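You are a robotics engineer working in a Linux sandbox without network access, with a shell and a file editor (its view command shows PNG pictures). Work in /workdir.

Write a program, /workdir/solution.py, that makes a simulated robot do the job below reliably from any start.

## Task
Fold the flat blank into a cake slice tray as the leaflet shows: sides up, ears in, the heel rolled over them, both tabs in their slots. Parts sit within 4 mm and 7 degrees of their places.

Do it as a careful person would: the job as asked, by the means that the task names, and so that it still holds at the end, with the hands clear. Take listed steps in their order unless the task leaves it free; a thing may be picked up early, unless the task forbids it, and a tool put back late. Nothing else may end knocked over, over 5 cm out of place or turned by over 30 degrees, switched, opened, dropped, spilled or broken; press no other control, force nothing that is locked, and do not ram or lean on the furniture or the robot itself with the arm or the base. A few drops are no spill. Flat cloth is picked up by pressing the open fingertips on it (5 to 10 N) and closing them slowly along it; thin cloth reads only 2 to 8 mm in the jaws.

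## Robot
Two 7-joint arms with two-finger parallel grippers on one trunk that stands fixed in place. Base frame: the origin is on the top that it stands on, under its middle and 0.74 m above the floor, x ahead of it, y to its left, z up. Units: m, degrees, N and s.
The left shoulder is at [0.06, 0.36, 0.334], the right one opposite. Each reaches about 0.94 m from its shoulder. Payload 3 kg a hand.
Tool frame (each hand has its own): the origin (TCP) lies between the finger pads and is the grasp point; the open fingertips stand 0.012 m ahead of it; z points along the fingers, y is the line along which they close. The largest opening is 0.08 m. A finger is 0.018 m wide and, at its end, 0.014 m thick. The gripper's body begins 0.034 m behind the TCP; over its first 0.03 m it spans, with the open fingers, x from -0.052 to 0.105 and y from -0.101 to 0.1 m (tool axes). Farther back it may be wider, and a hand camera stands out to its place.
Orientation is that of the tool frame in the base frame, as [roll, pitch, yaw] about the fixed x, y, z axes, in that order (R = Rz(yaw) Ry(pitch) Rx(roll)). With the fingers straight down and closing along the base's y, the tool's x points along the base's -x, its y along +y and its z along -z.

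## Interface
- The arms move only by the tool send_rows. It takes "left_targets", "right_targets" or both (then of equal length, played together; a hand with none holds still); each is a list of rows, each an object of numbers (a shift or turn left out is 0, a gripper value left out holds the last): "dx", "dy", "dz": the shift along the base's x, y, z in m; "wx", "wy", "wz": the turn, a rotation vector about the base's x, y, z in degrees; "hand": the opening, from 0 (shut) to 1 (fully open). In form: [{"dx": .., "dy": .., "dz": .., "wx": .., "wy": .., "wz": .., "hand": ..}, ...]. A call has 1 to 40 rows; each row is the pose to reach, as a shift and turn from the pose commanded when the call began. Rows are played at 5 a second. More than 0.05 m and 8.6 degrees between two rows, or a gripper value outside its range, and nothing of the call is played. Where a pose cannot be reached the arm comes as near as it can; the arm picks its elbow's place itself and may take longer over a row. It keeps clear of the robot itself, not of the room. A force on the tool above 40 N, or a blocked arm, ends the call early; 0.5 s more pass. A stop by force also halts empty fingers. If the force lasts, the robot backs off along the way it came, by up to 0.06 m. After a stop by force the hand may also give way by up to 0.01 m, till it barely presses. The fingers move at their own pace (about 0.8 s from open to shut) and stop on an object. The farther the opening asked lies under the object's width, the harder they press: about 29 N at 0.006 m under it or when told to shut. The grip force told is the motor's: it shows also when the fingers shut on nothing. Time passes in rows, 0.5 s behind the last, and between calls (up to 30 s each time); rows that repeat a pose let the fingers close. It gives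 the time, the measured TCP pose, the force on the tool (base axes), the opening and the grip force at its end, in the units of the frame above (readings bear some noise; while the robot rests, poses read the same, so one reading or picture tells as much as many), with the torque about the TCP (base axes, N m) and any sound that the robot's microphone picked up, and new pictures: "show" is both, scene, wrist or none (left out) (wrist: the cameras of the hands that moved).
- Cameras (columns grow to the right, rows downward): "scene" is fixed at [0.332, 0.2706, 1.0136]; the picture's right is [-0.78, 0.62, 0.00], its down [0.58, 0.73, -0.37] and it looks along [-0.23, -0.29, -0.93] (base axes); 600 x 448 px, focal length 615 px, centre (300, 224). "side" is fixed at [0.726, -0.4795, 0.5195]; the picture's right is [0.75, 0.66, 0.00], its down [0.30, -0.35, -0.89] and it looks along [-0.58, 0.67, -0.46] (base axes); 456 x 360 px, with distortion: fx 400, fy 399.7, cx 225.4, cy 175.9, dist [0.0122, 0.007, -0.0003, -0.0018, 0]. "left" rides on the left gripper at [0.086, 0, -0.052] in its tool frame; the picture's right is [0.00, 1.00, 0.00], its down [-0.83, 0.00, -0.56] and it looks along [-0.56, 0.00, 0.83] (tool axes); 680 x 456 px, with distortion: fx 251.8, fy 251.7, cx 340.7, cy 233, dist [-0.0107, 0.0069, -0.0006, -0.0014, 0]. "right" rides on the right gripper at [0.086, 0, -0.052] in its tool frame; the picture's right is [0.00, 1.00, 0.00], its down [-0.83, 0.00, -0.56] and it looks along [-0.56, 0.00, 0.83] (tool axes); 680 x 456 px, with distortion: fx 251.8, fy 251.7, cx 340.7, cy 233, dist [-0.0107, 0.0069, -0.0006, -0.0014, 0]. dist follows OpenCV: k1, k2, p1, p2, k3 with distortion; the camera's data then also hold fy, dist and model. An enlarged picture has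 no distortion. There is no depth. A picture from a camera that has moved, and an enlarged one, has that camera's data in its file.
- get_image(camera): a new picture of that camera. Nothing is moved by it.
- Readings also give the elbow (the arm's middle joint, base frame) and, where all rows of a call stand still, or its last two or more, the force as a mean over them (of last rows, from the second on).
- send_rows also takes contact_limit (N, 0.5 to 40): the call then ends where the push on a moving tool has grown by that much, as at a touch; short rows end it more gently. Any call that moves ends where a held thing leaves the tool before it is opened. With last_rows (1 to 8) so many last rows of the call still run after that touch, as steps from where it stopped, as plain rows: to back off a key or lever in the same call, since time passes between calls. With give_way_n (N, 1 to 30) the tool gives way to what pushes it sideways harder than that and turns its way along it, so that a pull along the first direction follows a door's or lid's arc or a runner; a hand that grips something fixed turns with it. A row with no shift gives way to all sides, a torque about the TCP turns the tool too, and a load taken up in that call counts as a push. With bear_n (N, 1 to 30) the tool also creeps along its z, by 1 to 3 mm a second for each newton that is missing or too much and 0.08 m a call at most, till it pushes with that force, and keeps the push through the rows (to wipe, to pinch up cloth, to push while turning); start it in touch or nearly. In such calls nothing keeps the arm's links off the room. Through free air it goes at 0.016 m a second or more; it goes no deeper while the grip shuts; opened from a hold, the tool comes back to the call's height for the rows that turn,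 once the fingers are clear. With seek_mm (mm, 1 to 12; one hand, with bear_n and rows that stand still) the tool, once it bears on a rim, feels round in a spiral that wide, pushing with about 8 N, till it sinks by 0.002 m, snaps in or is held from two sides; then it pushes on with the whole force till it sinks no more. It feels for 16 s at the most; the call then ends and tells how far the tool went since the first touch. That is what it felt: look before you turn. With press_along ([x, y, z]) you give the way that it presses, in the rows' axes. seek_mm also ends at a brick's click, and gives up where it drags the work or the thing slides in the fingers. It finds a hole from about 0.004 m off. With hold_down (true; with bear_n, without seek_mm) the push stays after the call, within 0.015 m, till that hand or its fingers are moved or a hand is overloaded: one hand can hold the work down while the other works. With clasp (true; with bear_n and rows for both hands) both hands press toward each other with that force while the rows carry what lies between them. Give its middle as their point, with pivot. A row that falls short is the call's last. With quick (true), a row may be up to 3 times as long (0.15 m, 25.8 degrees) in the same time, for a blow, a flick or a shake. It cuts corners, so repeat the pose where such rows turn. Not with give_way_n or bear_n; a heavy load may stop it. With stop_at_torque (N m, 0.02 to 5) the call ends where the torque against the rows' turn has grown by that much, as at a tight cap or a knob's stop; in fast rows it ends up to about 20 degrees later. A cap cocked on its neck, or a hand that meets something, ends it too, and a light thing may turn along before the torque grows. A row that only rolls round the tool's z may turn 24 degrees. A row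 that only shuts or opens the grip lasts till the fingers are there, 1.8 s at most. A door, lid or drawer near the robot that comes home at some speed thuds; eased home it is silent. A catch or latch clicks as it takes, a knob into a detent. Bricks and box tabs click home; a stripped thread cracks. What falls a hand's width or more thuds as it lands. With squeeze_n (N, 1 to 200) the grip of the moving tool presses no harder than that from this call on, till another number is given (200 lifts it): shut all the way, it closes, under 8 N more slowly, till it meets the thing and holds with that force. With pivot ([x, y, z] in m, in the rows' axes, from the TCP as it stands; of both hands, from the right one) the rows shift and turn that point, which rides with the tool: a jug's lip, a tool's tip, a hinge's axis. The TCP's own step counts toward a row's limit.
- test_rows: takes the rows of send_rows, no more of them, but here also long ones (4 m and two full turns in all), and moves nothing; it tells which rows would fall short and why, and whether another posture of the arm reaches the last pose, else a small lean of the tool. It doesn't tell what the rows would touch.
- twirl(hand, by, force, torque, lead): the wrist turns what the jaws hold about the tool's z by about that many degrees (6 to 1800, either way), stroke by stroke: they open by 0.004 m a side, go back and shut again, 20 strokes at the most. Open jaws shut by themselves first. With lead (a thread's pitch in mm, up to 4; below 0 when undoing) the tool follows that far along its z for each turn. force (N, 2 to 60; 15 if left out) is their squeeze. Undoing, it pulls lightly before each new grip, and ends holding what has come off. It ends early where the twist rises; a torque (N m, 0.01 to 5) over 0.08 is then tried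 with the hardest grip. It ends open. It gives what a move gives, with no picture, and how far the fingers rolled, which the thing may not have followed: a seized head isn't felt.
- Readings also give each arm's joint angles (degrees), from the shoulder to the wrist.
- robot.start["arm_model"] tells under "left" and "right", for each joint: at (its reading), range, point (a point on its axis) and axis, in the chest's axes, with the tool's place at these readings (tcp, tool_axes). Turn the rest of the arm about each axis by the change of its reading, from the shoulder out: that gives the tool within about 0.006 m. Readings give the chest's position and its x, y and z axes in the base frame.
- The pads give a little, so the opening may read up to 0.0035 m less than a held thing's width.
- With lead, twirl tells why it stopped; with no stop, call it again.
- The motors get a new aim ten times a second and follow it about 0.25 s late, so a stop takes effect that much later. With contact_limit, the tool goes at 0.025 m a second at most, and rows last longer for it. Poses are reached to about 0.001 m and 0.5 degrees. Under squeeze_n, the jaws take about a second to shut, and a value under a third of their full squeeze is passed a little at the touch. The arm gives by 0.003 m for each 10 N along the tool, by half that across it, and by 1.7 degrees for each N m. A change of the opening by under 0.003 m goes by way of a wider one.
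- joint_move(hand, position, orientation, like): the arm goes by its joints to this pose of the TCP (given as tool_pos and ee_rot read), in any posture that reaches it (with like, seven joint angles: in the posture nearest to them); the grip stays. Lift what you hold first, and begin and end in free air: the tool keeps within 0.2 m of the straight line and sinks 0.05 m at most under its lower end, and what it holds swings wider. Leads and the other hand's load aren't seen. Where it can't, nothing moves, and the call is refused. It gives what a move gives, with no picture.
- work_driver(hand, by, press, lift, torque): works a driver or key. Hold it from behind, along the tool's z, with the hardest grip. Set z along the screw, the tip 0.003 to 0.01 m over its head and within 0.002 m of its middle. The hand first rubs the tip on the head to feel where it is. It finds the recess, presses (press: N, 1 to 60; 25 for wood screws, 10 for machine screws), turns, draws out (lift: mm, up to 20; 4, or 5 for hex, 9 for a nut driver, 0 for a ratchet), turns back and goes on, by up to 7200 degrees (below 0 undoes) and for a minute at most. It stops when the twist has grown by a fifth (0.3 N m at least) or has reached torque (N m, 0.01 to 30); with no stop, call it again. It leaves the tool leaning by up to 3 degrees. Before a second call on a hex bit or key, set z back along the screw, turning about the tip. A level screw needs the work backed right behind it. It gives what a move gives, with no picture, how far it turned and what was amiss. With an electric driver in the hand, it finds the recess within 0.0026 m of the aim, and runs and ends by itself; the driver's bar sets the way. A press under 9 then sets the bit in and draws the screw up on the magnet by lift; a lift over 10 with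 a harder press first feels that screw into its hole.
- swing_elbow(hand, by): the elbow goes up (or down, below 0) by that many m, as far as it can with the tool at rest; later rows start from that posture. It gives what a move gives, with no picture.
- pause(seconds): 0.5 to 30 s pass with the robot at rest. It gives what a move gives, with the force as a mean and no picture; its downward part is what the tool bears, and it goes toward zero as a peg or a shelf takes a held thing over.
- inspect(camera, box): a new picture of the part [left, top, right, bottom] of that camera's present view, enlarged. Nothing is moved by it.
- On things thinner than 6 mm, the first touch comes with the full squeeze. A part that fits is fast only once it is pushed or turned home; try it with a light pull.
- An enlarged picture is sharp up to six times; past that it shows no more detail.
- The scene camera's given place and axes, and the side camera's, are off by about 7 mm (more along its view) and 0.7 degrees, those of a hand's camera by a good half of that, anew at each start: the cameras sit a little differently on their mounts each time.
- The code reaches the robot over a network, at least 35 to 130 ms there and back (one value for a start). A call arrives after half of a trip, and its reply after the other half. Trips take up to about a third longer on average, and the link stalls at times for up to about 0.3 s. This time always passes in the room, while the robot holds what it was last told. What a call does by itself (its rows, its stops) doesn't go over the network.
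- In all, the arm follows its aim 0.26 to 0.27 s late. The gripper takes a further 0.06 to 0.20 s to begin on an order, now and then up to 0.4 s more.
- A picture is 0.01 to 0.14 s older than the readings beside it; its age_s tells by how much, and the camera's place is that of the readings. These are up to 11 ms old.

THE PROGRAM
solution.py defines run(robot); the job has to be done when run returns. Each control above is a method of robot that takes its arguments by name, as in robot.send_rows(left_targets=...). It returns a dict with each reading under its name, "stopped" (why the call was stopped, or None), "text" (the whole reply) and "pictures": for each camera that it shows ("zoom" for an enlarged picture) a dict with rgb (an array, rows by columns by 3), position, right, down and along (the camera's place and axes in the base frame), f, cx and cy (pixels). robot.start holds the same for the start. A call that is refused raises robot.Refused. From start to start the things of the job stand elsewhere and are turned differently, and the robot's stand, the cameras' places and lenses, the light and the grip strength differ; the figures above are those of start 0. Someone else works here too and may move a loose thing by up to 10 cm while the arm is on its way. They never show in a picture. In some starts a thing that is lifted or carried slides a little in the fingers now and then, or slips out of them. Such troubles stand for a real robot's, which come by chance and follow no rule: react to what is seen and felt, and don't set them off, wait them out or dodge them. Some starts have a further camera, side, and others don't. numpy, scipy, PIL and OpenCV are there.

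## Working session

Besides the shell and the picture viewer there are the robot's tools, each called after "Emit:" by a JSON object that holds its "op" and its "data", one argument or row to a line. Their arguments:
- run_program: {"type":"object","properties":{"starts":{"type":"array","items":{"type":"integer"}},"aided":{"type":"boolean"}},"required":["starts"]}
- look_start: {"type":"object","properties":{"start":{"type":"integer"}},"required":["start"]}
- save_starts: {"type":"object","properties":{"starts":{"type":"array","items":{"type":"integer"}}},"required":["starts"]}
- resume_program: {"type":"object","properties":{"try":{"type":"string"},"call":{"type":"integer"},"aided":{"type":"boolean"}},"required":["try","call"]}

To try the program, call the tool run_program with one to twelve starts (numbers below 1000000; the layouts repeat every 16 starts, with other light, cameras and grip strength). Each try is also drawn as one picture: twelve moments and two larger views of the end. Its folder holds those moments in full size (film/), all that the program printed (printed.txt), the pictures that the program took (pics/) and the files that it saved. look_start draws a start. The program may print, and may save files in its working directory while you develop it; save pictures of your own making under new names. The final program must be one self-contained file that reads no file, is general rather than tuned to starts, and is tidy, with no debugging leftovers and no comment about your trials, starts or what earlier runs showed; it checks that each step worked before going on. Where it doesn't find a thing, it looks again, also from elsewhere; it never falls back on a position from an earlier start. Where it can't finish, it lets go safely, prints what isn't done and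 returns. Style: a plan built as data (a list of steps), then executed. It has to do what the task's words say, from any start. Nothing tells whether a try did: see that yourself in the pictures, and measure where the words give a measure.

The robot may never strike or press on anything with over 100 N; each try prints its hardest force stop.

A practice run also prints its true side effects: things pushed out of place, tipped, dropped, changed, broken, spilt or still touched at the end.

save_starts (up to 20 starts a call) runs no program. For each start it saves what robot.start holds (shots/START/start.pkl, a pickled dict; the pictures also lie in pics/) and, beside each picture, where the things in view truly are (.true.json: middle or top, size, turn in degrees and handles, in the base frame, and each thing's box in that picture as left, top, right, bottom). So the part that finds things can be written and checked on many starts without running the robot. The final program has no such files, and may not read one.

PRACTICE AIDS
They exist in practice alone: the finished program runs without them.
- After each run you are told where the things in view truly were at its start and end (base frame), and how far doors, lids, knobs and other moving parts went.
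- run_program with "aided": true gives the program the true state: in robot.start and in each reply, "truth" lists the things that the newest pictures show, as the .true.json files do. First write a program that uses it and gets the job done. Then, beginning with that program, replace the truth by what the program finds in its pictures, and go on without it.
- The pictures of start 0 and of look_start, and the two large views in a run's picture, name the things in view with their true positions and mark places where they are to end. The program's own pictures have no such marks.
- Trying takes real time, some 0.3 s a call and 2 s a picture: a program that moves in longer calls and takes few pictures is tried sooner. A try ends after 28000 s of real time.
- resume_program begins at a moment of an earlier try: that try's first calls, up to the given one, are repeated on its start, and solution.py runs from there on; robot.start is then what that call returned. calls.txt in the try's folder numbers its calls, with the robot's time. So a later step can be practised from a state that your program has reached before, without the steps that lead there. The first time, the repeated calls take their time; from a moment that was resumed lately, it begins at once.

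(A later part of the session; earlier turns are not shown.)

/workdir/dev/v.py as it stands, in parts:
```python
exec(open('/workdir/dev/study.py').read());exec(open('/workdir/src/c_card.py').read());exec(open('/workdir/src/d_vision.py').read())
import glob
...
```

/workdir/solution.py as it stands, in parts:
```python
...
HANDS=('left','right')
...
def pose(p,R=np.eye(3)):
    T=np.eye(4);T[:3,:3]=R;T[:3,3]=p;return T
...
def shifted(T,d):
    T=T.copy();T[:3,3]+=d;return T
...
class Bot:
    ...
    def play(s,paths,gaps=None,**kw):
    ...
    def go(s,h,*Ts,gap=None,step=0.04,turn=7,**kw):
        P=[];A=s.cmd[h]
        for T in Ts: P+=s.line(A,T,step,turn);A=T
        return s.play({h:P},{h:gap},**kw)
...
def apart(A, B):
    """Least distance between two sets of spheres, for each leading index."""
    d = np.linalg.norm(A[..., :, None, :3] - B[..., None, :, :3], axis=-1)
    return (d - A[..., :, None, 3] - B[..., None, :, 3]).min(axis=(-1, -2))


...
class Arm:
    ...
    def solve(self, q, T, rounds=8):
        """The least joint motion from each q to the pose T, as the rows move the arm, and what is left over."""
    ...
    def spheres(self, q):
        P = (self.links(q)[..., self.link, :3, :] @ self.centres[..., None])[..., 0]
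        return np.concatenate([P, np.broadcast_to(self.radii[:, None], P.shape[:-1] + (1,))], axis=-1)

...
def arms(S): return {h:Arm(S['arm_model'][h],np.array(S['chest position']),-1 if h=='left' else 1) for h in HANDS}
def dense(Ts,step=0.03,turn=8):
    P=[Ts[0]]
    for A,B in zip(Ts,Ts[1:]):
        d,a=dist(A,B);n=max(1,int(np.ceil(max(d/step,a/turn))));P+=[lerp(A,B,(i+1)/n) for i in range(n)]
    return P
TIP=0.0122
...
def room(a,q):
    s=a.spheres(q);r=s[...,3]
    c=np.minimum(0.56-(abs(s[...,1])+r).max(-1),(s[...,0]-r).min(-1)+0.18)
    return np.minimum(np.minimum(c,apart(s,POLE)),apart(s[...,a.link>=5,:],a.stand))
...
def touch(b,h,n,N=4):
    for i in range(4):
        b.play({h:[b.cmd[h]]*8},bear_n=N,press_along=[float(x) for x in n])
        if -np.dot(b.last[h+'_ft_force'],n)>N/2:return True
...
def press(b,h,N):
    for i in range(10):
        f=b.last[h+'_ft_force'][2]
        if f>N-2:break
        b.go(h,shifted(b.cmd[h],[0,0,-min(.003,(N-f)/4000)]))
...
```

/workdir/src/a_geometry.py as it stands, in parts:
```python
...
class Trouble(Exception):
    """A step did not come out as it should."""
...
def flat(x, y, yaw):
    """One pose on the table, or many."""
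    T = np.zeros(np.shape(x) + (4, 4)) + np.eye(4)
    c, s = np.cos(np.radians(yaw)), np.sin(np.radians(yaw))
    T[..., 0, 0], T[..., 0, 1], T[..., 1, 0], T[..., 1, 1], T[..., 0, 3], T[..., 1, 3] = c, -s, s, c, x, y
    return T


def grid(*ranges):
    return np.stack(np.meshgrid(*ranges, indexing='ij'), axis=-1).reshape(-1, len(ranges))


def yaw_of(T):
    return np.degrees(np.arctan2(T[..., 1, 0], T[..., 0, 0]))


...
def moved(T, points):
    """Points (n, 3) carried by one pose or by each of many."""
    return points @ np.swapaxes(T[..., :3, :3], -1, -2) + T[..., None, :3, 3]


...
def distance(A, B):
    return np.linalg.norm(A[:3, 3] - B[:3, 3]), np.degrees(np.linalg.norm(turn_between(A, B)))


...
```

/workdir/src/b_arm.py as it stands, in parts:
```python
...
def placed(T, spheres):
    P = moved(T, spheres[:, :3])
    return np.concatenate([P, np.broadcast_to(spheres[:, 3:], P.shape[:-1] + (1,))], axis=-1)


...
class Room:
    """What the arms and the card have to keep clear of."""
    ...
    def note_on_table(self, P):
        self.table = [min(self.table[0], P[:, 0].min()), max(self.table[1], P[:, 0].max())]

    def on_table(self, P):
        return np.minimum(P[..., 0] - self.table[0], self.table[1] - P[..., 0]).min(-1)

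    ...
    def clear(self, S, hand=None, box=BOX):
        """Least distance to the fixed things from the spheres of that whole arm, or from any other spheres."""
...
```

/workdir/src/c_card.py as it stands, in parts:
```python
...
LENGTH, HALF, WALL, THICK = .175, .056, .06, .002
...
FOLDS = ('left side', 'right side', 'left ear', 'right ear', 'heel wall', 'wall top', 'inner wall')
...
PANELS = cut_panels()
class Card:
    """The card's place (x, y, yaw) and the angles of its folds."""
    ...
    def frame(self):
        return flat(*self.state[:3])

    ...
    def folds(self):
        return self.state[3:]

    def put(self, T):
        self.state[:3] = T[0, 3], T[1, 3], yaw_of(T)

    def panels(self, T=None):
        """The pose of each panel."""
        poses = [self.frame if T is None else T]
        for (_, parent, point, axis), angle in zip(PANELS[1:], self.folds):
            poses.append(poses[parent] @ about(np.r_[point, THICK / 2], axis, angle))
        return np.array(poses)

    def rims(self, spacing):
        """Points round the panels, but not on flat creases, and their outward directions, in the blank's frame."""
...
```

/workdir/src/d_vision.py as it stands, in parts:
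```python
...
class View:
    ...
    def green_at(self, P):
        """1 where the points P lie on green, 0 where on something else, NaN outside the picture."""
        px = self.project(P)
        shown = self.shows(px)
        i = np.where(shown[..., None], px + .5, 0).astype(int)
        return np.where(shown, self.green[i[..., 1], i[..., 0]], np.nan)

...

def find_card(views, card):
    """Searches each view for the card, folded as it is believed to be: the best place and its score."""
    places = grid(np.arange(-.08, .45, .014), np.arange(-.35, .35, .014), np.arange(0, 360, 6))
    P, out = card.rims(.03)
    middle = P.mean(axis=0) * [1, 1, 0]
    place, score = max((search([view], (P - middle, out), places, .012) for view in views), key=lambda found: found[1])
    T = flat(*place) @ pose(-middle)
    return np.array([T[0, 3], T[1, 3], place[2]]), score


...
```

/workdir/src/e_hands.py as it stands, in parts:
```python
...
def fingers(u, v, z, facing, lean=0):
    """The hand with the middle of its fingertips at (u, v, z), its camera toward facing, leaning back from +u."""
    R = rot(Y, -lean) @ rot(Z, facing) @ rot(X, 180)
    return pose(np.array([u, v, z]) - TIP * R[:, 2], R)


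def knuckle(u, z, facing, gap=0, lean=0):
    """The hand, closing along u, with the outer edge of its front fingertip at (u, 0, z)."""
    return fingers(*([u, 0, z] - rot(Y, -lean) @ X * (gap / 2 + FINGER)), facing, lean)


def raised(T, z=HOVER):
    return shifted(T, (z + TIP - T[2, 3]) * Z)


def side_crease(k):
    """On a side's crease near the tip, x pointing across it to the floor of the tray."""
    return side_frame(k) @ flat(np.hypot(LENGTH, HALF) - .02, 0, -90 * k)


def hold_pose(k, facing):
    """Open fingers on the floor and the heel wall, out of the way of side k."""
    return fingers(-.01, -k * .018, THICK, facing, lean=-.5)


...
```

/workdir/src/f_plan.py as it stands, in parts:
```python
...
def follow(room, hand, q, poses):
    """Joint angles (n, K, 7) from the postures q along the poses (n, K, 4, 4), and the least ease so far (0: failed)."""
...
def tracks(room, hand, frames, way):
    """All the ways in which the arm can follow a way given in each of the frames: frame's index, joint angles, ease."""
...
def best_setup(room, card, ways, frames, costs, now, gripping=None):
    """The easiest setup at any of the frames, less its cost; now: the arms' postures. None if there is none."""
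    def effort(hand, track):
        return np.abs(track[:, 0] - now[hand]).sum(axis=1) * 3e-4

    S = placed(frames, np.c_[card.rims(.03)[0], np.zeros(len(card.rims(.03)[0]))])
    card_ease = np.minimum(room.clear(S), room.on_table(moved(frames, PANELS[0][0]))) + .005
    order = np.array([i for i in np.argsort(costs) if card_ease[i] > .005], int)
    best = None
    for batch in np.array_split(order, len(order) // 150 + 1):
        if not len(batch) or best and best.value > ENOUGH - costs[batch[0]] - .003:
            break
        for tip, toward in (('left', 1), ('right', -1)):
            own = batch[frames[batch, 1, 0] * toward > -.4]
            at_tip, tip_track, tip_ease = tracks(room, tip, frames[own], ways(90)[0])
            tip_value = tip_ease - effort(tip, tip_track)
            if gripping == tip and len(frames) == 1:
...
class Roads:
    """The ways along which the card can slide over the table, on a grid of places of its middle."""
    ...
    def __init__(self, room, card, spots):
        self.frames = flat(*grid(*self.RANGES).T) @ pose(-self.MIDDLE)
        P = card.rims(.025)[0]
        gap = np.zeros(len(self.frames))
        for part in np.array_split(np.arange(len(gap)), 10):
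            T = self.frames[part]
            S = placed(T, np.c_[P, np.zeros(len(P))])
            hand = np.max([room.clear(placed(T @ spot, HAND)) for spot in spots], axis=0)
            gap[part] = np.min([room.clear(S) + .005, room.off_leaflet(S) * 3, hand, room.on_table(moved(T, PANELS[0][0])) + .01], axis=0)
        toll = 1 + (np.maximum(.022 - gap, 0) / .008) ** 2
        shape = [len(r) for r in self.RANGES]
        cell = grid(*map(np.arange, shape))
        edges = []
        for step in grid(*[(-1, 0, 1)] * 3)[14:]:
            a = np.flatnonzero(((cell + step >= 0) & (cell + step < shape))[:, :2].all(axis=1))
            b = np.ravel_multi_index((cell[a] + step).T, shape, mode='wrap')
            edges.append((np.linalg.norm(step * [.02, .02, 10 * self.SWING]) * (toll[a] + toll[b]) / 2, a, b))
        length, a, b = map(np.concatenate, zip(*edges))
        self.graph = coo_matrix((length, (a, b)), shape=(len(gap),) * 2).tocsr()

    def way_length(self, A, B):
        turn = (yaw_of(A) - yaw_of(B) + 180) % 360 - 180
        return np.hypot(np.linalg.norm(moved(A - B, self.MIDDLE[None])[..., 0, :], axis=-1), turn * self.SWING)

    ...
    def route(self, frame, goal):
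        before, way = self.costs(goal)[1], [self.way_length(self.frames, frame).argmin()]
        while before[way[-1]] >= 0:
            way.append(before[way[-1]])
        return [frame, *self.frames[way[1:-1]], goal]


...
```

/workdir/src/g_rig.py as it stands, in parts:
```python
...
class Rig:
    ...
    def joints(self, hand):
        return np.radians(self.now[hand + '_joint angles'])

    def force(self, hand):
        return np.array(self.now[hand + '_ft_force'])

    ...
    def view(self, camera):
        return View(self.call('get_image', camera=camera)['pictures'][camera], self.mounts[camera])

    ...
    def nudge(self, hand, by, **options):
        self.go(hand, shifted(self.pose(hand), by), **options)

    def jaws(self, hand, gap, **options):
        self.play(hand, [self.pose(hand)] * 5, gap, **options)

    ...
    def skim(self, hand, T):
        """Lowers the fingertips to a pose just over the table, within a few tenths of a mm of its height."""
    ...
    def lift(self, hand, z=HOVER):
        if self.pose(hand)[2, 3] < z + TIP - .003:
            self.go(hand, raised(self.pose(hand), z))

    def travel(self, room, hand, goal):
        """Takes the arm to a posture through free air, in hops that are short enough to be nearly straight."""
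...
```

```bash
cd /workdir && python3 - <<'E'
s=open('src/f_plan.py').read()
s=s.replace('''    S = placed(frames, np.c_[card.rims(.03)[0], np.zeros(len(card.rims(.03)[0]))])
    card_ease = np.minimum(room.clear(S), room.on_table(moved(frames, PANELS[0][0]))) + .005
    order = np.array([i for i in np.argsort(costs) if card_ease[i] > .005], int)
''','''    card_ease = np.minimum(room.clear(placed(frames, card.dots())), room.on_table(moved(frames, PANELS[0][0]))) + .008
    card_ease[0] += .015                            # the card lies there already
    order = np.array([i for i in np.argsort(costs) if card_ease[i] > .008], int)
''').replace('''"""The easiest setup at any of the frames, less its cost; now: the arms' postures. None if there is none."""''','''"""The easiest setup, less its cost, where the card lies (the first frame) or at another; None if there is none."""''')
s=s.replace('''        P = card.rims(.025)[0]
        gap = np''','''        gap = np''').replace('''            S = placed(T, np.c_[P, np.zeros(len(P))])
''','''            S = placed(T, card.dots())
''')
open('src/f_plan.py','w').write(s)
s=open('src/c_card.py').read()
s=s.rstrip()+'''

    def dots(self):
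        """The card's rims and corners as spheres without size, in the blank's frame."""
        P = np.vstack([self.rims(.03)[0]] + [moved(T, panel[0]) for T, panel in zip(self.panels(np.eye(4))[1:], PANELS[1:])])
        return np.c_[P, np.zeros(len(P))]

'''
open('src/c_card.py','w').write(s)
s=open('src/d_vision.py').read()
s=s.replace('''def find_card(views, card):''','''def stray(views, card):
    """The share of the card's rim, a little inside of it, where the views show green instead."""
    P, out = card.rims(.008)
    green = np.concatenate([view.green_at(moved(card.frame, P - .004 * out)) for view in views])
    return np.nanmean(green) if np.isfinite(green).any() else 1


def find_card(views, card):''')
open('src/d_vision.py','w').write(s)
E
cat > src/h_job.py <<'E'

# ---------------------------------------------------------------- the job

PLACE = [.01, .01, 4]                               # how far the card's place may be off before a look
KNOWN = 1e-3                                        # the doubt of a fold that has not been touched


class Job:
    def __init__(self, robot):
        self.rig = Rig(robot)
        self.room = Room(self.rig.arms)
        self.card = Card([.2, 0, 0])
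        self.loose = np.full(7, KNOWN)              # how far each fold may be off before a look
        self.gripping = None                        # the hand that pinches the sides at the tip
        self.setup = None

    # ------------------------------------------------------------ moving the arms

    def postures(self):
        return {hand: self.rig.joints(hand) for hand in HANDS}

    def park(self, hand):
        arm = self.rig.arms[hand]
        T = fingers(.42, np.sign(arm.points[0, 1]) * .36, .33, 180)
        self.let_go(hand)
        self.rig.travel(self.room, hand, arm.solve(np.radians([[0, -20, 0, 143, 0, 56, 0]]), T, 20)[0][0])

    def take_up(self, hand, track):
        """Takes the arm to the first posture of a track; the other arm makes room for the whole track if it has to."""
        other = OTHER[hand]
        self.let_go(hand)
        if apart(self.rig.arms[hand].spheres(track), self.rig.arms[other].spheres(self.rig.joints(other))).min() < .02:
            self.park(other)
        try:
            self.rig.travel(self.room, hand, track[0])
        except Trouble:
            self.park(other)
            self.rig.travel(self.room, hand, track[0])

    def overlook(self, hand, height=.14, unlike=()):
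        """Takes a hand to where its camera sees the whole card, facing otherwise than at the bearings in unlike."""
        middle = moved(self.card.frame, Roads.MIDDLE[None])[0]
        spots = grid(np.arange(-.09, .1, .03), np.arange(-.09, .1, .03), np.arange(0, 360, 30))
        frames = flat(*(spots + middle * [1, 1, 0]).T)
        owner, track, ease = tracks(self.room, hand, frames, [fingers(.03, 0, height, 0)])
        if not len(owner):
            raise Trouble(f'the {hand} hand cannot get over the card')
        value = ease - .15 * np.hypot(*spots[owner, :2].T) - .002 * np.abs(track[:, 0] - self.rig.joints(hand)).sum(axis=1)
        for bearing in unlike:
            value += 3e-4 * np.minimum(np.abs((spots[owner, 2] - bearing + 180) % 360 - 180), 90)
        self.take_up(hand, track[value.argmax()])

    # ------------------------------------------------------------ looking

    def fixed_views(self):
        return [self.rig.view(camera) for camera in self.rig.mounts if camera not in HANDS]

    def measure(self, views, place=PLACE):
        """Fits the card to the views and takes the result if they bear it out."""
        card, doubt, agrees = fit(views, self.card, np.r_[place, self.loose])
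        if agrees.sum() < .12 or stray(views, card) > .05 or max(doubt[:3] / [.001, .001, .6]) > 1:
            return False
        self.card, self.loose = card, np.minimum(self.loose, np.maximum(doubt[3:] * 4, 2))
        return True

    def seek(self, views):
        place, score = find_card(views, self.card)
        if score > .45:
            self.card.state[:3] = place
        return score > .45

    def look(self, hand):
        """Measures the card with a hand's camera; if it isn't where it was, it is sought with all cameras and from elsewhere."""
        views = [self.rig.view(hand)]
        if self.measure(views) or self.seek(views) and self.measure(views):
            return
        bearings = []
        for eye in (hand, OTHER[hand], hand):
            self.let_go(OTHER[eye])
            self.park(OTHER[eye])
            self.seek(self.fixed_views())
            self.overlook(eye, .17, bearings)
            bearings.append(yaw_of(self.rig.pose(eye)))
            views = [self.rig.view(eye)]
            if self.measure(views) or self.seek(views) and self.measure(views):
                raise Trouble('the card was not where it was expected')
        raise Trouble('the card is not to be seen')

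    def watch_leaflet(self, views):
        leaflet, score = find_leaflet(views)
        if score > .5:
            half, depth = Room.LEAFLET[:2]
            self.room.leaflet = leaflet
            self.room.note_on_table(moved(leaflet, np.array([[depth, half, 0], [depth, -half, 0]])))
        return score > .5

    def survey(self):
        """Finds the leaflet and the blank, from the fixed cameras and, failing that, from high over the table."""
        rig = self.rig
        views = self.fixed_views()
        for lookout in [(hand, facing) for facing in (180, 0) for hand in HANDS] + [None]:
            if self.watch_leaflet(views) & self.seek(views) or lookout is None:
                break
            hand, facing = lookout
            self.park(OTHER[hand])
            owner, track, ease = tracks(self.room, hand, flat(*grid([.2, .26], [-.06, 0, .06], [facing]).T), [fingers(0, 0, .31, 0)])
            self.take_up(hand, track[(ease - .002 * np.abs(track[:, 0] - rig.joints(hand)).sum(axis=1)).argmax()])
            views = self.fixed_views() + [rig.view(hand)]
        if not self.seek(views):
            raise Trouble('the blank is not to be seen')
        if self.room.leaflet is None:
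            self.room.leaflet = flat(1, 0, 0)

    def calibrate(self):
        """Looks at the flat blank from three sides with each hand, and so finds how all the cameras really sit."""
        rig, views = self.rig, []
        for hand in HANDS:
            bearings = []
            for height in (.19, .11, .14):
                self.overlook(hand, height, bearings)
                bearings.append(yaw_of(rig.pose(hand)))
                views.append(rig.view(hand))
                if len(views) == 1 and not self.seek(views):
                    self.survey()
                    raise Trouble('the blank was not where it was expected')
        fixed = self.fixed_views()
        mounts = list(rig.mounts.values())
        for mount in mounts:
            mount[:] = 0
        self.card = fit(views + fixed, self.card, np.r_[PLACE, self.loose], mounts, (20, 12, 7, 3, 2, 2))[0]
        if max(stray([view], self.card) for view in views) > .03 or not self.measure(views):
            self.survey()
            raise Trouble('the blank did not lie still')
        self.watch_leaflet(views + fixed)
        self.room.note_on_table(moved(self.card.frame, self.card.dots()[:, :3]))

    # ------------------------------------------------------------ moving the card

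    def grip(self, hand, press=0):
        """Pinches the sides upright at the tip, from the hover over the entry or from a loose grip."""
        rig = self.rig
        if self.gripping != hand:
            rig.go(hand, self.card.frame @ TIP_WAY[0], gap=OPEN)
            rig.go(hand, self.card.frame @ TIP_ENTRY)
            rig.go(hand, self.card.frame @ TIP_GRIP, step=.008)
            self.gripping = hand
            rig.jaws(hand, 0, squeeze_n=10)
            self.card.folds[:2], self.loose[:2] = 90, 3
            if not .009 < rig.gap(hand) < .026:
                raise Trouble(f'the sides are not between the fingers (gap {rig.gap(hand):.3f} m)')

    def let_go(self, hand):
        if self.gripping == hand:
            self.rig.lift(hand, .022)
            self.rig.jaws(hand, OPEN)
            self.rig.nudge(hand, self.card.frame[:3, 0] * .03)
            self.gripping = None
            self.card.folds[:2], self.loose[:2] = 65, 12
        self.rig.lift(hand)

    def leg(self, route, spots):
        """The hand and spot that can take the card farthest along the route: hand, spot, track and the frames passed."""
        frames, best = np.array(dense(route, .02, 8))[:16], None
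        for hand, (spot, grade) in itertools.product(HANDS, spots):
            way = np.r_[dense([frames[0] @ raised(spot), frames[0] @ spot], .04), frames[1:] @ spot]
            q = np.r_[self.rig.arms[hand].postures(way[:1])[1], self.rig.arms[hand].solve(self.rig.joints(hand)[None], way[0], 12)[0]]
            track, ease = follow(self.room, hand, q, np.broadcast_to(way, (len(q), *way.shape)))
            for t, e, reach in zip(track, ease, (ease > 0).sum(axis=1)):
                steps = reach - (len(way) - len(frames))
                value = grade * steps / len(frames) + 15 * e[reach - 1] - .02 * np.abs(t[0] - self.rig.joints(hand)).sum()
                if steps > 1 and (not best or value > best[0]):
                    best = value, hand, spot, t[:reach], frames[:steps]
        if not best:
            raise Trouble('no hand can move the card from where it lies')
        return best[1:]

    def drag(self, route):
        """Presses the open fingers on the flat blank and slides it some way along the route."""
        rig = self.rig
        hand, spot, track, frames = self.leg(route, DRAG_SPOTS)
        if np.abs(track[0] - rig.joints(hand)).max() > .3:
            self.take_up(hand, track)
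            self.look(hand)
        slip = self.card.frame @ np.linalg.inv(frames[0])
        if distance(self.card.frame, frames[0])[0] > .01:
            return
        rig.go(hand, slip @ frames[0] @ raised(spot, .03), slip @ frames[0] @ raised(spot, .004), gap=OPEN)
        rig.press(hand, 9)
        grasp = np.linalg.inv(self.card.frame) @ rig.pose(hand)
        rig.play(hand, dense([rig.pose(hand), *frames[1:] @ grasp], .003, 1.5)[1:], bear_n=10)
        self.card.put(rig.pose(hand) @ np.linalg.inv(grasp))
        rig.lift(hand)
        self.look(hand)

    def carry(self, route):
        """Slides the tray some way along the route by its tip."""
        rig, hand = self.rig, self.gripping
        frames = np.array(dense(route, .02, 8))
        if hand:
            way = frames @ TIP_GRIP
            track, ease = follow(self.room, hand, rig.joints(hand)[None], way[None])
            track, frames = track[0, ease[0] > 0], frames[ease[0] > 0]
        if not hand or len(frames) < 2:
            hand, _, track, frames = self.leg(route, [(TIP_GRIP, 1)])
            entry = follow(self.room, hand, track[:1], np.array([dense([frames[0] @ raised(TIP_GRIP), frames[0] @ TIP_WAY[0]])]))[0][0]
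            self.let_go(OTHER[hand])
            self.take_up(hand, np.r_[entry[-1:] if entry[-1].any() else track[:1], track])
            self.look(hand)
            self.grip(hand)
        other = OTHER[hand]
        if apart(rig.arms[hand].spheres(track), rig.arms[other].spheres(rig.joints(other))).min() < .02:
            self.park(other)
        grasp = np.linalg.inv(self.card.frame) @ raised(rig.pose(hand), .0195)
        rig.go(hand, *frames @ grasp, step=.012, turn=3)
        self.card.put(rig.pose(hand) @ np.linalg.inv(grasp))

    def arrange(self, ways):
        """Moves the card to a place where both hands can work along these ways, and takes the arms there."""
        def here():
            return best_setup(self.room, self.card, ways, self.card.frame[None], np.zeros(1), self.postures(), self.gripping)

        rig, setup = self.rig, here()
        if not setup or setup.ease < .012:
            by_tip = self.card.folds[:2].min() > 40
            roads = Roads(self.room, self.card, [TIP_GRIP] if by_tip else [spot for spot, grade in DRAG_SPOTS if grade == 1])
            costs = np.r_[0, .002 + roads.costs(self.card.frame)[0] * (.015 if by_tip else .02)]
            goal = best_setup(self.room, self.card, ways, np.r_[self.card.frame[None], roads.frames], costs, self.postures())
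            if not goal:
                raise Trouble('there is no place where both hands can work')
            for _ in range(20):
                left = roads.way_length(self.card.frame, goal.frame)
                setup = here() if left < .06 else None
                if setup and (setup.ease > goal.ease - .003 or left < .006):
                    break
                (self.carry if by_tip else self.drag)(roads.route(self.card.frame, goal.frame))
            if not setup:
                raise Trouble('the card does not get to its place')
        self.setup = setup
        keeps = self.gripping == setup.tip and np.abs(setup.postures[setup.tip] - rig.joints(setup.tip)).max() < .1
        self.let_go(setup.heel)
        if not keeps:
            self.take_up(setup.tip, setup.postures[setup.tip][None])
        rig.travel(self.room, setup.heel, setup.postures[setup.heel])
        self.look(setup.heel)
        if distance(self.card.frame, setup.frame)[0] > .012 or distance(self.card.frame, setup.frame)[1] > 6:
            raise Trouble('the card is not where the hands expect it')

    # ------------------------------------------------------------ folding

    def pick_up_edge(self, hand, crease, facing, width, radius):
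        """Lifts a flat panel by the friction of a finger's back on its edge, far enough to stay up a little."""
        rig, inward = self.rig, crease[:3, 0]
        start = crease @ knuckle(-width - .005, .0005, facing)
        rig.go(hand, raised(start, .075), gap=0)
        rig.skim(hand, start)
        rig.touch(hand, inward, 4.5, .011)
        for first, last, lean in ((0, 26, 0), (26, 54, 33)):
            t, here = np.radians(np.linspace(first, last, 23)), rig.pose(hand)
            arc = radius * (np.outer(np.cos(t[0]) - np.cos(t), inward) + np.outer(np.sin(t) - np.sin(t[0]), Z))
            way = inward * np.cos(np.radians(lean)) - Z * np.sin(np.radians(lean))
            rig.play(hand, [shifted(here, d) for d in arc[1:]], bear_n=4.5, press_along=way.tolist())
        rig.nudge(hand, -inward * .012 + Z * .004, step=.004)
        rig.go(hand, crease @ knuckle(-width - .008, .05, facing), step=.008)

    def fold_side(self, k):
        """Creases a side past upright, so that it stays up."""
        rig, i = self.rig, (1 - k) // 2
        if k == 1 or not self.setup:
            self.arrange(sides_ways)
        tip, heel = self.setup.tip, self.setup.heel
        hold = self.card.frame @ hold_pose(k, self.setup.facing)
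        rig.go(heel, raised(hold), raised(hold, .004), gap=OPEN)
        rig.press(heel, 24)
        crease = self.card.frame @ side_crease(k)
        rig.go(tip, raised(crease @ knuckle(-WALL - .005, 0, 90 * k)), gap=0)
        self.look(tip)
        if distance(self.card.frame @ hold_pose(k, self.setup.facing), hold)[0] > .005:
            raise Trouble('the blank has moved')
        crease = self.card.frame @ side_crease(k)
        if self.card.folds[i] < 14:
            self.pick_up_edge(tip, crease, 90 * k, WALL, WALL)
            self.card.folds[i], self.loose[i] = 20, 15
            self.look(heel)
            if self.card.folds[i] < 14:
                raise Trouble('the side did not come up')
        rest = np.radians(self.card.folds[i])
        low = max(WALL * np.sin(rest) - .013, .003)
        rig.go(tip, crease @ knuckle(-WALL * np.cos(rest) - .006, low, 90 * k), step=.01)
        t = np.linspace(rest, np.radians(70), 12)
        arc = np.c_[-WALL * np.cos(t) - .001, np.linspace(low - WALL * np.sin(rest), -.008, len(t)) + WALL * np.sin(t)]
        rig.go(tip, *(crease @ knuckle(u, z, 90 * k) for u, z in [*arc, (0, .047), (.012, .045), (.02, .042)]), step=.003)
        rig.go(tip, *(crease @ knuckle(u, z, 90 * k) for u, z in ((0, .047), (-.045, .05), (-.05, HOVER))), step=.01)
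        rig.lift(heel)
        self.card.folds[i], self.loose[i] = 60, 15
        self.look(heel)
        if self.card.folds[i] < 45:
            raise Trouble('the side does not stay up')


PLAN = [('find the blank and the leaflet', Job.survey),
        ('measure the blank and the cameras', Job.calibrate),
        ('fold the left side up', lambda job: job.fold_side(1)),
        ('fold the right side up', lambda job: job.fold_side(-1))]


def run(robot):
    job = Job(robot)
    for name, step in PLAN:
        print('==', name)
        step(job)
E
cat > dev/dbg.py <<'E'


# ---- dev
import time as _t
np.set_printoptions(precision=3, suppress=True, linewidth=200)
_S = dict(n=0, truth={}, t0=_t.time(), job=None, verbose=1)
_call = Rig.call
def _short(n): return ''.join(w[0] for w in n[17:].split()).upper()
def _dcall(self, control, **a):
    r = _call(self, control, **a); _S['n'] += 1
    for t in r.get('truth') or []: _S['truth'][t['name']] = t
    hand = a.get('hand') or next((h for h in HANDS if h + '_targets' in a), None)
    if hand and (_S['verbose'] or r['stopped']):
        B = _S['job'].card.frame; M = np.linalg.inv(B) @ self.pose(hand); p = (M[:3, 3] + TIP * M[:3, 2]) * 1000; F = B[:3, :3].T @ self.force(hand)
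        s = f"  [{_S['n']}] {control[:4]} {hand[0]} n{len(a.get(hand + '_targets', []))}{' bear' if 'bear_n' in a else ''} p {p[0]:.1f} {p[1]:.1f} {p[2]:.1f} F {F[0]:.1f} {F[1]:.1f} {F[2]:.1f} g {self.gap(hand) * 1000:.1f}"
        if control == 'joint_move': s += f" q {np.degrees(self.joints(hand)).round().astype(int).tolist()} dq {np.abs(np.degrees(self.joints(hand)) - a['like']).max():.0f}"
        extra = [l for l in r['text'].split('\n') if l.strip() and not l.startswith(('left_', 'right_', 'time', 'chest', 'right joints', 'left joints', 'head pan', 'stops so far', 'stopped in'))]
        print(s + (f" STOP {r['stopped']}" if r['stopped'] else '') + (f' TEXT {extra}' if extra else ''))
    return r
Rig.call = _dcall
def _true():
    T = _S['truth']; t = T.get('cake slice blank')
    if not t: return None
    B = flat(*t['centre'][:2], t['yaw'] + 90) @ pose([-.0875, 0, 0])
    return B, np.array([T.get('cake slice blank ' + f, {}).get('now', np.nan) for f in FOLDS]), t['tilt']
_fit = fit
def fit(views, card, doubt, *a, **k):
    c, left, ag = _fit(views, card, doubt, *a, **k); tr = _true()
    s = f"[{_S['n']}] fit {c.state[0]:.4f} {c.state[1]:.4f} {c.state[2]:.1f} moved {(np.linalg.inv(card.frame) @ c.frame)[:2, 3] * 1000} {c.state[2] - card.state[2]:.1f} folds {c.folds.round().astype(int)} agree {ag.sum():.2f} stray {stray(views, c):.2f} doubt {left[0] * 1000:.1f} {left[1] * 1000:.1f} {left[2]:.1f}"
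    if tr:
        E = np.linalg.inv(tr[0] @ pose([.0875, 0, 0])) @ c.frame @ pose([.0875, 0, 0]); s += f" | err {E[0, 3] * 1000:.1f} {E[1, 3] * 1000:.1f} {yaw_of(E):.1f} true {np.nan_to_num(tr[1], nan=-99).round().astype(int)}" + (f' tilt {tr[2]}' if tr[2] else '')
    print(s.replace('  ', ' ').replace('  ', ' '))
    if a: print('   mounts', {n: (m * [1000, 1000, 1000, 1, 1, 1]).round(2).tolist() for n, m in _S['job'].rig.mounts.items()})
    return c, left, ag
_best = best_setup
def best_setup(room, card, ways, frames, *a):
    s = _best(room, card, ways, frames, *a)
    print(f"[{_S['n']}] setup {ways.__name__} of {len(frames)}:", s and f"ease {s.ease * 1000:.0f} val {s.value * 1000:.0f} {s.frame[:2, 3]} {yaw_of(s.frame):.0f} tip {s.tip} {s.facing} " + str([np.degrees(q).round().astype(int).tolist() for q in s.postures.values()]), f"t {_t.time() - _S['t0']:.0f}")
    return s
_leaf = find_leaflet
def find_leaflet(views):
    T, s = _leaf(views); print(f"[{_S['n']}] leaflet {T[:2, 3]} {yaw_of(T):.0f} score {s:.2f}"); return T, s
_fc = find_card
def find_card(views, card):
    p, s = _fc(views, card); print(f"[{_S['n']}] find_card {p} score {s:.2f}"); return p, s
_leg = Job.leg
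def _dleg(self, route, spots):
    r = _leg(self, route, spots); print(f"[{_S['n']}] leg {r[0]} u {r[1][0, 3]:.3f} f {yaw_of(r[1]):.0f} steps {len(r[3])} to {r[3][-1][:2, 3]} {yaw_of(r[3][-1]):.0f} q {np.degrees(r[2][0]).round().astype(int).tolist()}"); return r
Job.leg = _dleg
_init = Job.__init__
def _dinit(self, robot):
    _S['job'] = self; _init(self, robot)
Job.__init__ = _dinit
E
cat > dev/build.sh <<'E'
#!/bin/bash
cd /workdir; cat src/[a-h]_*.py "$@" > solution.py; python3 -m py_compile solution.py
E
chmod +x dev/build.sh; dev/build.sh dev/dbg.py
```

```text
(no output)
```

Emit:
{"op": "run_program", "data": {
  "starts": [12],
  "aided": true
}}

```text
start 12: the program crashed; ended at 190 s after 124 calls; force stops 9, the hardest at 40 N; side effects: none; picture: runs/039_start12/film.png
truly, at the start (base frame, m): cake slice blank middle [0.219, 0.007, 0.001], turned -61.0 degrees; leaflet middle [0.525, -0.005, 0.133], turned -90.0 degrees
truly, at the end (base frame, m): cake slice blank middle [0.253, 0.02, 0.001], turned -109.0 degrees; cake slice blank left side middle [0.282, 0.071, 0.001], turned to 0.1 degrees (shut 90.0, open 0.0); leaflet middle [0.525, -0.005, 0.133], turned -90.0 degrees; cake slice blank right side middle [0.244, -0.037, 0.001], turned to 0.2 degrees (shut 90.0, open 0.0); cake slice blank left ear middle [0.191, 0.138, 0.001], turned to 0.1 degrees (shut 107.0, open 0.0); cake slice blank heel wall middle [0.142, 0.059, 0.001], turned to 0.0 degrees (shut 90.0, open 0.0); cake slice blank wall top middle [0.112, 0.07, 0.001], turned to 0.1 degrees (shut 90.0, open 0.0); cake slice blank right ear middle [0.131, -0.033, 0.001], turned to 0.2 degrees (shut 107.0, open 0.0); cake slice blank inner wall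 middle [0.084, 0.08, 0.001], turned to 0.1 degrees (shut 90.0, open 0.0)
truly, parts that move: cake slice blank heel wall turns from 90 (shut) to 0 (open) degrees: -0 at the start, -0 to 0.1 on the way, 0 at the end; cake slice blank left ear turns from 107 (shut) to 0 (open) degrees: -0 at the start, -0 to 0.2 on the way, 0.1 at the end; cake slice blank left side turns from 90 (shut) to 0 (open) degrees: -0 at the start, -0 to 0.3 on the way, 0.1 at the end; cake slice blank wall top turns from 90 (shut) to 0 (open) degrees: -0 at the start, -0 to 0.1 on the way, 0.1 at the end; cake slice blank inner wall turns from 90 (shut) to 0 (open) degrees: -0 at the start, -0 to 0.1 on the way, 0.1 at the end; cake slice blank right side turns from 90 (shut) to 0 (open) degrees: -0 at the start, -0 to 0.2 on the way, 0.2 at the end; cake slice blank right ear turns from 107 (shut) to 0 (open) degrees: -0 at the start, -0 to 0.2 on the way, 0.2 at the end
5 f 0 steps 2 to [0.172 0.05 ] -20 q [51, 7, 22, 152, -7, 21, -83]
  [112] send r n5 p 4.4 0.2 5.5 F 0.8 -0.4 -0.5 g 80.1
  [113] send r n1 p 4.3 0.4 3.3 F -0.4 -0.2 0.0 g 80.1
  [114] send r n1 p 4.1 0.5 2.2 F 0.2 -1.1 1.6 g 80.0
  [115] send r n1 p 4.1 0.5 2.1 F -0.3 -3.3 10.3 g 80.0
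  [116] send r n2 bear p 3.2 3.9 2.1 F 0.2 -2.0 9.7 g 79.9
  [117] send r n4 p 3.3 -1.0 87.2 F -0.6 -0.7 -0.5 g 80.1
[118] fit 0.1712 0.0483 -19.2 moved [-0.076 -1.836] 0.4 folds [0 0 0 0 0 0 0] agree 0.47 stray 0.00 doubt 0.3 0.3 0.2 | err 0.9 -0.2 -0.2 true [0 0 0 0 0 0 0]
[118] setup sides_ways of 1: ease 13 val 11 [0.171 0.048] -19 tip right 90 [[-4, 34, 56, 129, -47, 40, -57], [-29, 41, 87, 160, -71, 43, 12]] t 221
  [119] join r n0 p -53.3 24.2 115.5 F 0.9 -0.7 -1.3 g 80.1 q [48, 7, 32, 149, -16, 23, -83] dq 1
  [120] join r n0 p 44.8 56.2 85.9 F -0.2 -0.1 0.9 g 80.1 q [22, 21, 44, 139, -31, 31, -70] dq 0
  [121] join r n0 p 180.3 81.6 90.0 F -0.5 -0.5 -0.2 g 80.1 q [-3, 34, 55, 129, -46, 39, -58] dq 1
  [122] join l n0 p 220.7 278.1 557.6 F 0.0 0.0 -1.0 g 80.1 q [13, -49, 4, 147, -12, 34, -32] dq 1
  [123] join l n0 p 144.4 -180.1 527.9 F -0.6 0.1 -0.3 g 80.1 q [20, -33, 48, 128, -11, 32, -11] dq 0
Traceback (most recent call last):
  File "solution.py", line 1175, in run
    step(job)
    ~~~~^^^^^
  File "solution.py", line 1167, in <lambda>
    ('fold the left side up', lambda job: job.fold_side(1)),
                                          ~~~~~~~~~~~~~^^^
  File "solution.py", line 1134, in fold_side
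    self.arrange(sides_ways)
    ~~~~~~~~~~~~^^^^^^^^^^^^
  File "solution.py", line 1108, in arrange
    rig.travel(self.room, setup.heel, setup.postures[setup.heel])
    ~~~~~~~~~~^^^^^^^^^^^^^^^^^^^^^^^^^^^^^^^^^^^^^^^^^^^^^^^^^^^
  File "solution.py", line 861, in travel
    reply = self.call('joint_move', hand=hand, position=T[:3, 3].tolist(), like=np.degrees(q).tolist(),
  File "solution.py", line 1185, in _dcall
    r = _call(self, control, **a); _S['n'] += 1
  File "solution.py", line 771, in call
    raise Trouble(f'{control} was refused: {refusal}') from None
<run_path>.Trouble: joint_move was refused: it found no way there; nothing moved
```

```bash
cd /workdir && head -120 runs/039*/printed.txt | cut -c1-200 | grep -v "send . n1 "
```

```text
== find the blank and the leaflet
[2] leaflet [0.44  0.007] -1 score 0.83
[2] find_card [ 0.145 -0.031 30.   ] score 0.81
[2] find_card [ 0.145 -0.031 30.   ] score 0.81
== measure the blank and the cameras
  [3] join l n0 p 14.5 26.0 190.3 F -0.9 0.3 0.0 g 80.1 q [35, -24, 46, 159, 26, 42, 28] dq 0
[4] find_card [ 0.151 -0.033 30.   ] score 0.79
  [5] join l n0 p 38.2 10.0 156.4 F -0.2 1.1 0.1 g 80.1 q [39, -12, 36, 158, 13, 32, -27] dq 2
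  [6] join l n0 p 60.4 -0.1 109.6 F -0.0 -0.1 -0.1 g 80.1 q [40, -1, 29, 158, 2, 22, -83] dq 2
  [8] join l n0 p 30.2 -30.0 139.8 F -0.2 -0.4 -0.5 g 80.1 q [43, -2, 29, 152, 1, 30, -169] dq 5
  [10] join l n0 p 293.2 18.9 235.9 F -0.4 -0.6 -0.9 g 80.1 q [21, -18, 15, 151, 1, 47, -84] dq 0
  [11] join l n0 p 429.1 205.6 330.3 F 0.7 0.2 0.1 g 80.1 q [0, -34, 0, 150, 0, 64, 0] dq 0
  [12] join r n0 p 14.6 25.6 189.7 F -0.1 -0.9 -0.2 g 80.1 q [47, -21, 31, 160, 17, 40, 94] dq 2
  [14] join r n0 p 34.6 15.7 163.9 F 0.7 -0.2 0.0 g 80.1 q [45, -15, 30, 160, 12, 34, 14] dq 1
  [15] join r n0 p 50.4 6.8 137.5 F 1.3 0.4 -0.1 g 80.1 q [44, -8, 28, 159, 6, 28, -64] dq 3
  [16] join r n0 p 60.2 0.1 110.2 F 0.2 0.2 0.4 g 80.1 q [48, -2, 21, 159, 2, 23, -143] dq 10
  [18] join r n0 p 71.3 -19.1 140.1 F -0.7 0.3 -0.1 g 80.1 q [36, -9, 31, 159, 10, 28, -62] dq 2
[21] fit 0.1441 -0.0357 29.7 moved [-7.48 0.864] -0.3 folds [0 0 0 0 0 0 0] agree 7.76 stray 0.00 doubt 0.1 0.2 0.2 | err 1.3 0.1 0.7 true [0 0 0 0 0 0 0]
   mounts {'scene': [1.02, -0.53, 3.04, 0.08, 0.27, 0.17], 'right': [-1.35, -1.56, 5.1, 0.0, -0.41, 0.08], 'left': [-5.75, 0.78, 6.82, 0.4, 0.28, 0.06], 'side': [0.26, 1.34, -0.95, -0.22, -0.1, -0.15]
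[21] fit 0.1440 -0.0357 29.7 moved [-0.036 0.02 ] -0.0 folds [0 0 0 0 0 0 0] agree 5.65 stray 0.00 doubt 0.1 0.1 0.0 | err 1.2 0.1 0.7 true [0 0 0 0 0 0 0]
[21] leaflet [ 0.435 -0.003] 0 score 0.97
== fold the left side up
[21] setup sides_ways of 1: None t 42
[21] setup sides_ways of 30133: ease 14 val 5 [0.172 0.05 ] -20 tip right 90 [[-4, 34, 56, 129, -47, 40, -56], [-30, 41, 87, 161, -71, 43, 11]] t 60
[21] leg left u 0.005 f 0 steps 11 to [0.172 0.05 ] -20 q [62, 5, 15, 156, -4, 20, -70]
  [22] join r n0 p 78.7 -418.2 330.4 F -1.1 0.1 0.6 g 80.1 q [0, -34, 0, 150, 0, 64, 0] dq 0
  [23] join l n0 p 282.6 13.3 210.2 F 0.1 0.0 0.3 g 80.1 q [30, -15, 8, 153, -2, 42, -35] dq 1
  [24] join l n0 p 4.6 0.5 90.2 F 0.3 0.7 0.6 g 80.1 q [60, 5, 17, 156, -4, 20, -70] dq 2
[25] fit 0.1445 -0.0351 29.7 moved [0.688 0.234] 0.0 folds [0 0 0 0 0 0 0] agree 0.48 stray 0.00 doubt 0.3 0.3 0.2 | err 1.9 0.3 0.7 true [0 0 0 0 0 0 0]
  [26] send l n5 p 6.5 0.1 5.2 F 0.3 -0.5 -0.4 g 80.1
  [30] send l n28 bear p 7.8 -5.9 2.4 F -0.6 0.2 0.2 g 80.1 STOP stopped in row 4 (left hand): the force on the tool passed its limit at 40 N (the readings are from after the stop); the commanded pose
  [31] send l n4 p 5.7 -0.7 89.9 F 0.6 0.0 0.5 g 80.1
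[32] fit 0.1466 -0.0365 28.8 moved [-0.948 2.485] 0.5 folds [0 0 0 0 0 0 0] agree 0.51 stray 0.00 doubt 0.3 0.3 0.2 | err 1.4 -0.0 -0.2 true [0 0 0 0 0 0 0]
[32] leg left u 0.005 f 0 steps 11 to [0.172 0.05 ] -20 q [55, 5, 21, 155, -5, 20, -70]
  [33] send l n5 p 4.7 -0.3 4.4 F 0.3 -0.1 0.4 g 80.1
  [37] send l n27 bear p 10.2 -9.0 2.1 F 0.6 0.6 1.3 g 80.0 STOP stopped in row 5 (left hand): the force on the tool passed its limit at 40 N (the readings are from after the stop); the commanded pose
  [38] send l n4 p 4.7 0.8 88.9 F 0.1 -0.2 0.2 g 80.1
[39] fit 0.1514 -0.0388 27.2 moved [-2.423 3.967] 1.2 folds [0 0 0 0 0 0 0] agree 0.49 stray 0.00 doubt 0.3 0.3 0.2 | err 1.6 0.6 0.2 true [0 0 0 0 0 0 0]
[39] leg left u 0.005 f 0 steps 11 to [0.172 0.05 ] -20 q [48, 6, 27, 155, -8, 20, -71]
  [40] send l n5 p 4.7 -0.4 4.8 F -0.3 -0.4 -0.3 g 80.1
  [44] send l n26 bear p 11.3 -13.1 2.1 F 0.8 0.7 1.1 g 80.1 STOP stopped in row 6 (left hand): the force on the tool passed its limit at 40 N (the readings are from after the stop); the commanded pos
  [45] send l n4 p 5.9 -1.0 89.9 F -0.4 -0.1 -0.2 g 80.1
[46] fit 0.1577 -0.0428 24.9 moved [-2.638 4.875] 1.4 folds [0 0 0 0 0 0 0] agree 0.50 stray 0.00 doubt 0.4 0.3 0.3 | err 1.4 0.4 -0.1 true [0 0 0 0 0 0 0]
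[46] leg left u 0.005 f 0 steps 10 to [0.172 0.05 ] -20 q [45, 7, 29, 154, -9, 21, -73]
  [47] send l n5 p 3.7 -0.5 3.6 F 0.1 -0.0 -0.7 g 80.1
  [51] send l n25 bear p 5.1 -2.7 2.3 F 0.1 -0.4 1.0 g 80.1 STOP stopped in row 3 (left hand): the force on the tool passed its limit at 40 N (the readings are from after the stop); the commanded pose
  [52] send l n4 p 4.5 -0.1 90.2 F 0.2 -0.4 -0.7 g 80.1
[53] fit 0.1585 -0.0433 24.7 moved [-1.071 1.049] 0.1 folds [0 0 0 0 0 0 0] agree 0.52 stray 0.00 doubt 0.3 0.3 0.2 | err 1.4 0.8 0.7 true [0 0 0 0 0 0 0]
[53] leg left u 0.005 f 0 steps 10 to [0.172 0.05 ] -20 q [42, 7, 31, 153, -10, 21, -72]
  [54] send l n5 p 5.4 -0.9 3.9 F -0.5 -0.1 0.3 g 80.1
  [57] send l n25 bear p 12.6 -11.5 2.1 F -0.4 0.8 1.0 g 80.1 STOP stopped in row 7 (left hand): the force on the tool passed its limit at 40 N (the readings are from after the stop); the commanded po
  [58] send l n4 p 4.3 -0.3 91.1 F 0.0 -0.4 -0.5 g 80.1
[59] fit 0.1660 -0.0460 21.7 moved [-2.72 4.87] 1.3 folds [0 0 0 0 0 0 0] agree 0.51 stray 0.00 doubt 0.3 0.3 0.2 | err 1.7 0.9 -0.3 true [0 0 0 0 0 0 0]
[59] leg left u 0.005 f 0 steps 9 to [0.172 0.05 ] -20 q [37, 8, 35, 153, -13, 21, -74]
  [60] send l n5 p 4.6 -1.0 3.8 F 0.1 -0.0 0.9 g 80.1
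  [64] send l n22 bear p 43.2 29.9 1.9 F -1.8 -2.0 10.3 g 80.1
  [65] send l n22 bear p 44.9 83.8 1.9 F 2.1 -2.5 8.2 g 80.0
  [66] send l n4 p 4.5 0.8 87.5 F -0.1 0.1 0.6 g 80.1
[67] fit 0.1694 0.0503 -19.7 moved [-2.425 -1.747] 0.5 folds [0 0 0 0 0 0 0] agree 0.01 stray 0.45 doubt 1.4 2.0 1.2 | err 3.7 3.9 -18.7 true [0 0 0 0 0 0 0]
[67] find_card [0.161 0.018 0.   ] score 0.48
[67] fit 0.1622 0.0186 -0.5 moved [1.55 0.563] -0.5 folds [0 0 0 0 0 0 0] agree 0.48 stray 0.00 doubt 0.4 0.2 0.2 | err 1.7 0.9 0.5 true [0 0 0 0 0 0 0]
[67] setup sides_ways of 1: None t 144
[67] leg right u 0.005 f 0 steps 7 to [0.172 0.05 ] -20 q [72, 3, 3, 157, 0, 19, -105]
  [68] join l n0 p 204.7 136.2 193.7 F 1.1 -0.7 0.3 g 80.1 q [7, -21, 30, 159, 10, 40, -73] dq 1
  [69] join l n0 p 254.7 343.4 330.1 F 0.4 0.1 0.5 g 80.1 q [0, -34, 0, 150, 0, 64, 0] dq 0
  [70] join r n0 p 219.6 -135.7 209.9 F -0.2 -0.6 0.3 g 80.1 q [34, -15, 3, 154, 1, 42, -53] dq 2
  [71] join r n0 p 4.8 -0.1 90.0 F -0.4 -0.3 0.2 g 80.1 q [62, 3, 12, 158, -2, 19, -104] dq 10
[72] fit 0.1611 0.0172 -0.6 moved [-1.051 -1.364] -0.2 folds [0 0 0 0 0 0 0] agree 0.39 stray 0.00 doubt 0.4 0.3 0.2 | err 0.6 -0.7 0.4 true [0 0 0 0 0 0 0]
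  [73] send r n5 p 4.8 0.1 3.7 F -0.7 -0.1 -0.6 g 80.1
  [78] send r n31 bear p 33.9 4.1 2.0 F 1.1 -1.1 1.9 g 80.0 STOP stopped in row 13 (right hand): the force on the tool passed its limit at 40 N (the readings are from after the stop); the commanded po
  [79] send r n4 p 5.7 -0.1 90.5 F 0.5 0.6 0.6 g 80.1
[80] fit 0.1791 0.0205 0.1 moved [-11.158 0.075] 0.3 folds [0 0 0 0 0 0 0] agree 0.48 stray 0.00 doubt 0.4 0.3 0.3 | err 0.6 -0.4 0.1 true [0 0 0 0 0 0 0]
[80] setup sides_ways of 1: None t 163
[80] leg right u 0.005 f 0 steps 6 to [0.172 0.05 ] -20 q [54, 4, 17, 156, -4, 20, -105]
  [81] send r n5 p 3.6 1.0 3.0 F -0.8 0.1 0.8 g 80.1
  [86] send r n24 bear p 10.5 0.9 2.1 F 0.5 -1.8 5.3 g 80.1 STOP stopped in row 5 (right hand): the force on the tool passed its limit at 40 N (the readings are from after the stop); the commanded pos
  [87] send r n4 p 2.5 2.2 87.7 F 0.3 -0.0 0.2 g 80.1
[88] fit 0.1837 0.0204 0.3 moved [-2.583 0.101] 0.2 folds [0 0 0 0 0 0 0] agree 0.47 stray 0.00 doubt 0.4 0.3 0.2 | err 0.2 -0.1 0.3 true [0 0 0 0 0 0 0]
[88] setup sides_ways of 1: None t 175
[88] leg right u 0.005 f 0 steps 5 to [0.172 0.05 ] -20 q [49, 5, 21, 156, -5, 20, -105]
  [89] send r n5 p 5.3 -0.8 7.0 F 0.2 0.7 0.3 g 80.1
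  [94] send r n20 bear p -6.6 28.1 2.1 F 1.2 -3.0 10.5 g 80.0
  [95] send r n4 p 4.5 -0.8 88.6 F 0.4 -0.5 0.4 g 80.1
[96] fit 0.1717 0.0408 -14.4 moved [ 2.493 -9.017] 5.2 folds [0 0 0 0 0 0 0] agree 0.45 stray 0.00 doubt 0.4 0.3 0.2 | err 0.4 0.2 0.6 true [0 0 0 0 0 0 0]
[96] setup sides_ways of 1: ease 0 val -2 [0.172 0.041] -14 tip right 90 [[12, 26, 40, 130, -31, 34, -71], [66, -2, 8, 165, 3, 17, -33]] t 191
[96] leg right u 0.005 f 0 steps 2 to [0.172 0.05 ] -20 q [56, 6, 17, 153, -5, 21, -88]
  [97] send r n5 p 5.2 1.4 3.1 F -0.3 -0.8 0.3 g 80.1
  [101] send r n4 bear p 2.7 7.9 2.2 F 0.5 0.5 0.5 g 79.9 STOP stopped in row 4 (right hand): the force on the tool passed its limit at 40 N (the readings are from after the stop); the commanded pose 
```

```bash
cd /workdir && cat > dev/e20.py <<'E'
def run(robot):
    job=Job(robot);rig=job.rig;job.survey();_S['verbose']=0
    global fit;fit=_fit
    h='right';spot=fingers(.005,0,THICK,0)
    _,tr,e=tracks(job.room,h,job.card.frame[None],[raised(spot),spot])
    job.take_up(h,tr[np.abs(tr[:,0]-np.radians([60,10,10,150,0,20,-60])).sum(1).argmin()]);job.look(h)
    home=job.card.frame.copy()
    def drag(goal,N,mode,pitch,step,gap=OPEN):
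        B=job.card.frame;sp=B@fingers(.005,0,THICK+.009*abs(np.sin(np.radians(pitch))),0,pitch)
        rig.go(h,shifted(sp,.02*Z),shifted(sp,.002*Z),gap=gap)
        for i in range(10):
            m=N-rig.force(h)[2]
            if m<1:break
            rig.nudge(h,-Z*min(.002,m/4000))
        f0=rig.force(h)[2];g=np.linalg.inv(B)@rig.pose(h)
        way=dense([rig.pose(h),goal@g],step,step*500)[1:]
        kw=dict(bear_n=N,press_along=[0,0,-1]) if mode=='bear' else {}
        a={h+'_targets':None}
        st=rig.play(h,way,**kw);f1=rig.force(h)[2];M=rig.pose(h)@np.linalg.inv(g)
        job.card.put(M);rig.go(h,job.card.frame@raised(spot));job.look(h);C=job.card.frame
        d=(M-B)[:2,3];c=(C-B)[:2,3]
        print(f"R N{N} {mode} pitch {pitch} step {step*1000} f {f0:.0f}>{f1:.0f} hand {(d*1000).round()} {yaw_of(M)-yaw_of(B):.0f} card {c@d/(d@d):.2f} {yaw_of(C)-yaw_of(B):.0f}",'STOP '+st[8:18] if st else '')
    a=shifted(home,[-.055,0,0]);b=shifted(home,[-.055,-.05,0])@flat(0,0,-22)
    for N,mode,pitch,step in [(3,'bear',0,.003),(3,'pos',0,.003),(5,'pos',0,.003),(5,'pos',0,.008),(5,'bear',15,.003),(5,'pos',15,.003),(5,'pos',-15,.003),(10,'pos',0,.0015),(10,'pos',15,.003)]:
        for G in(a,b,a,home): drag(G,N,mode,pitch,step)
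E
dev/build.sh dev/dbg.py dev/e20.py
```

```text
(no output)
```

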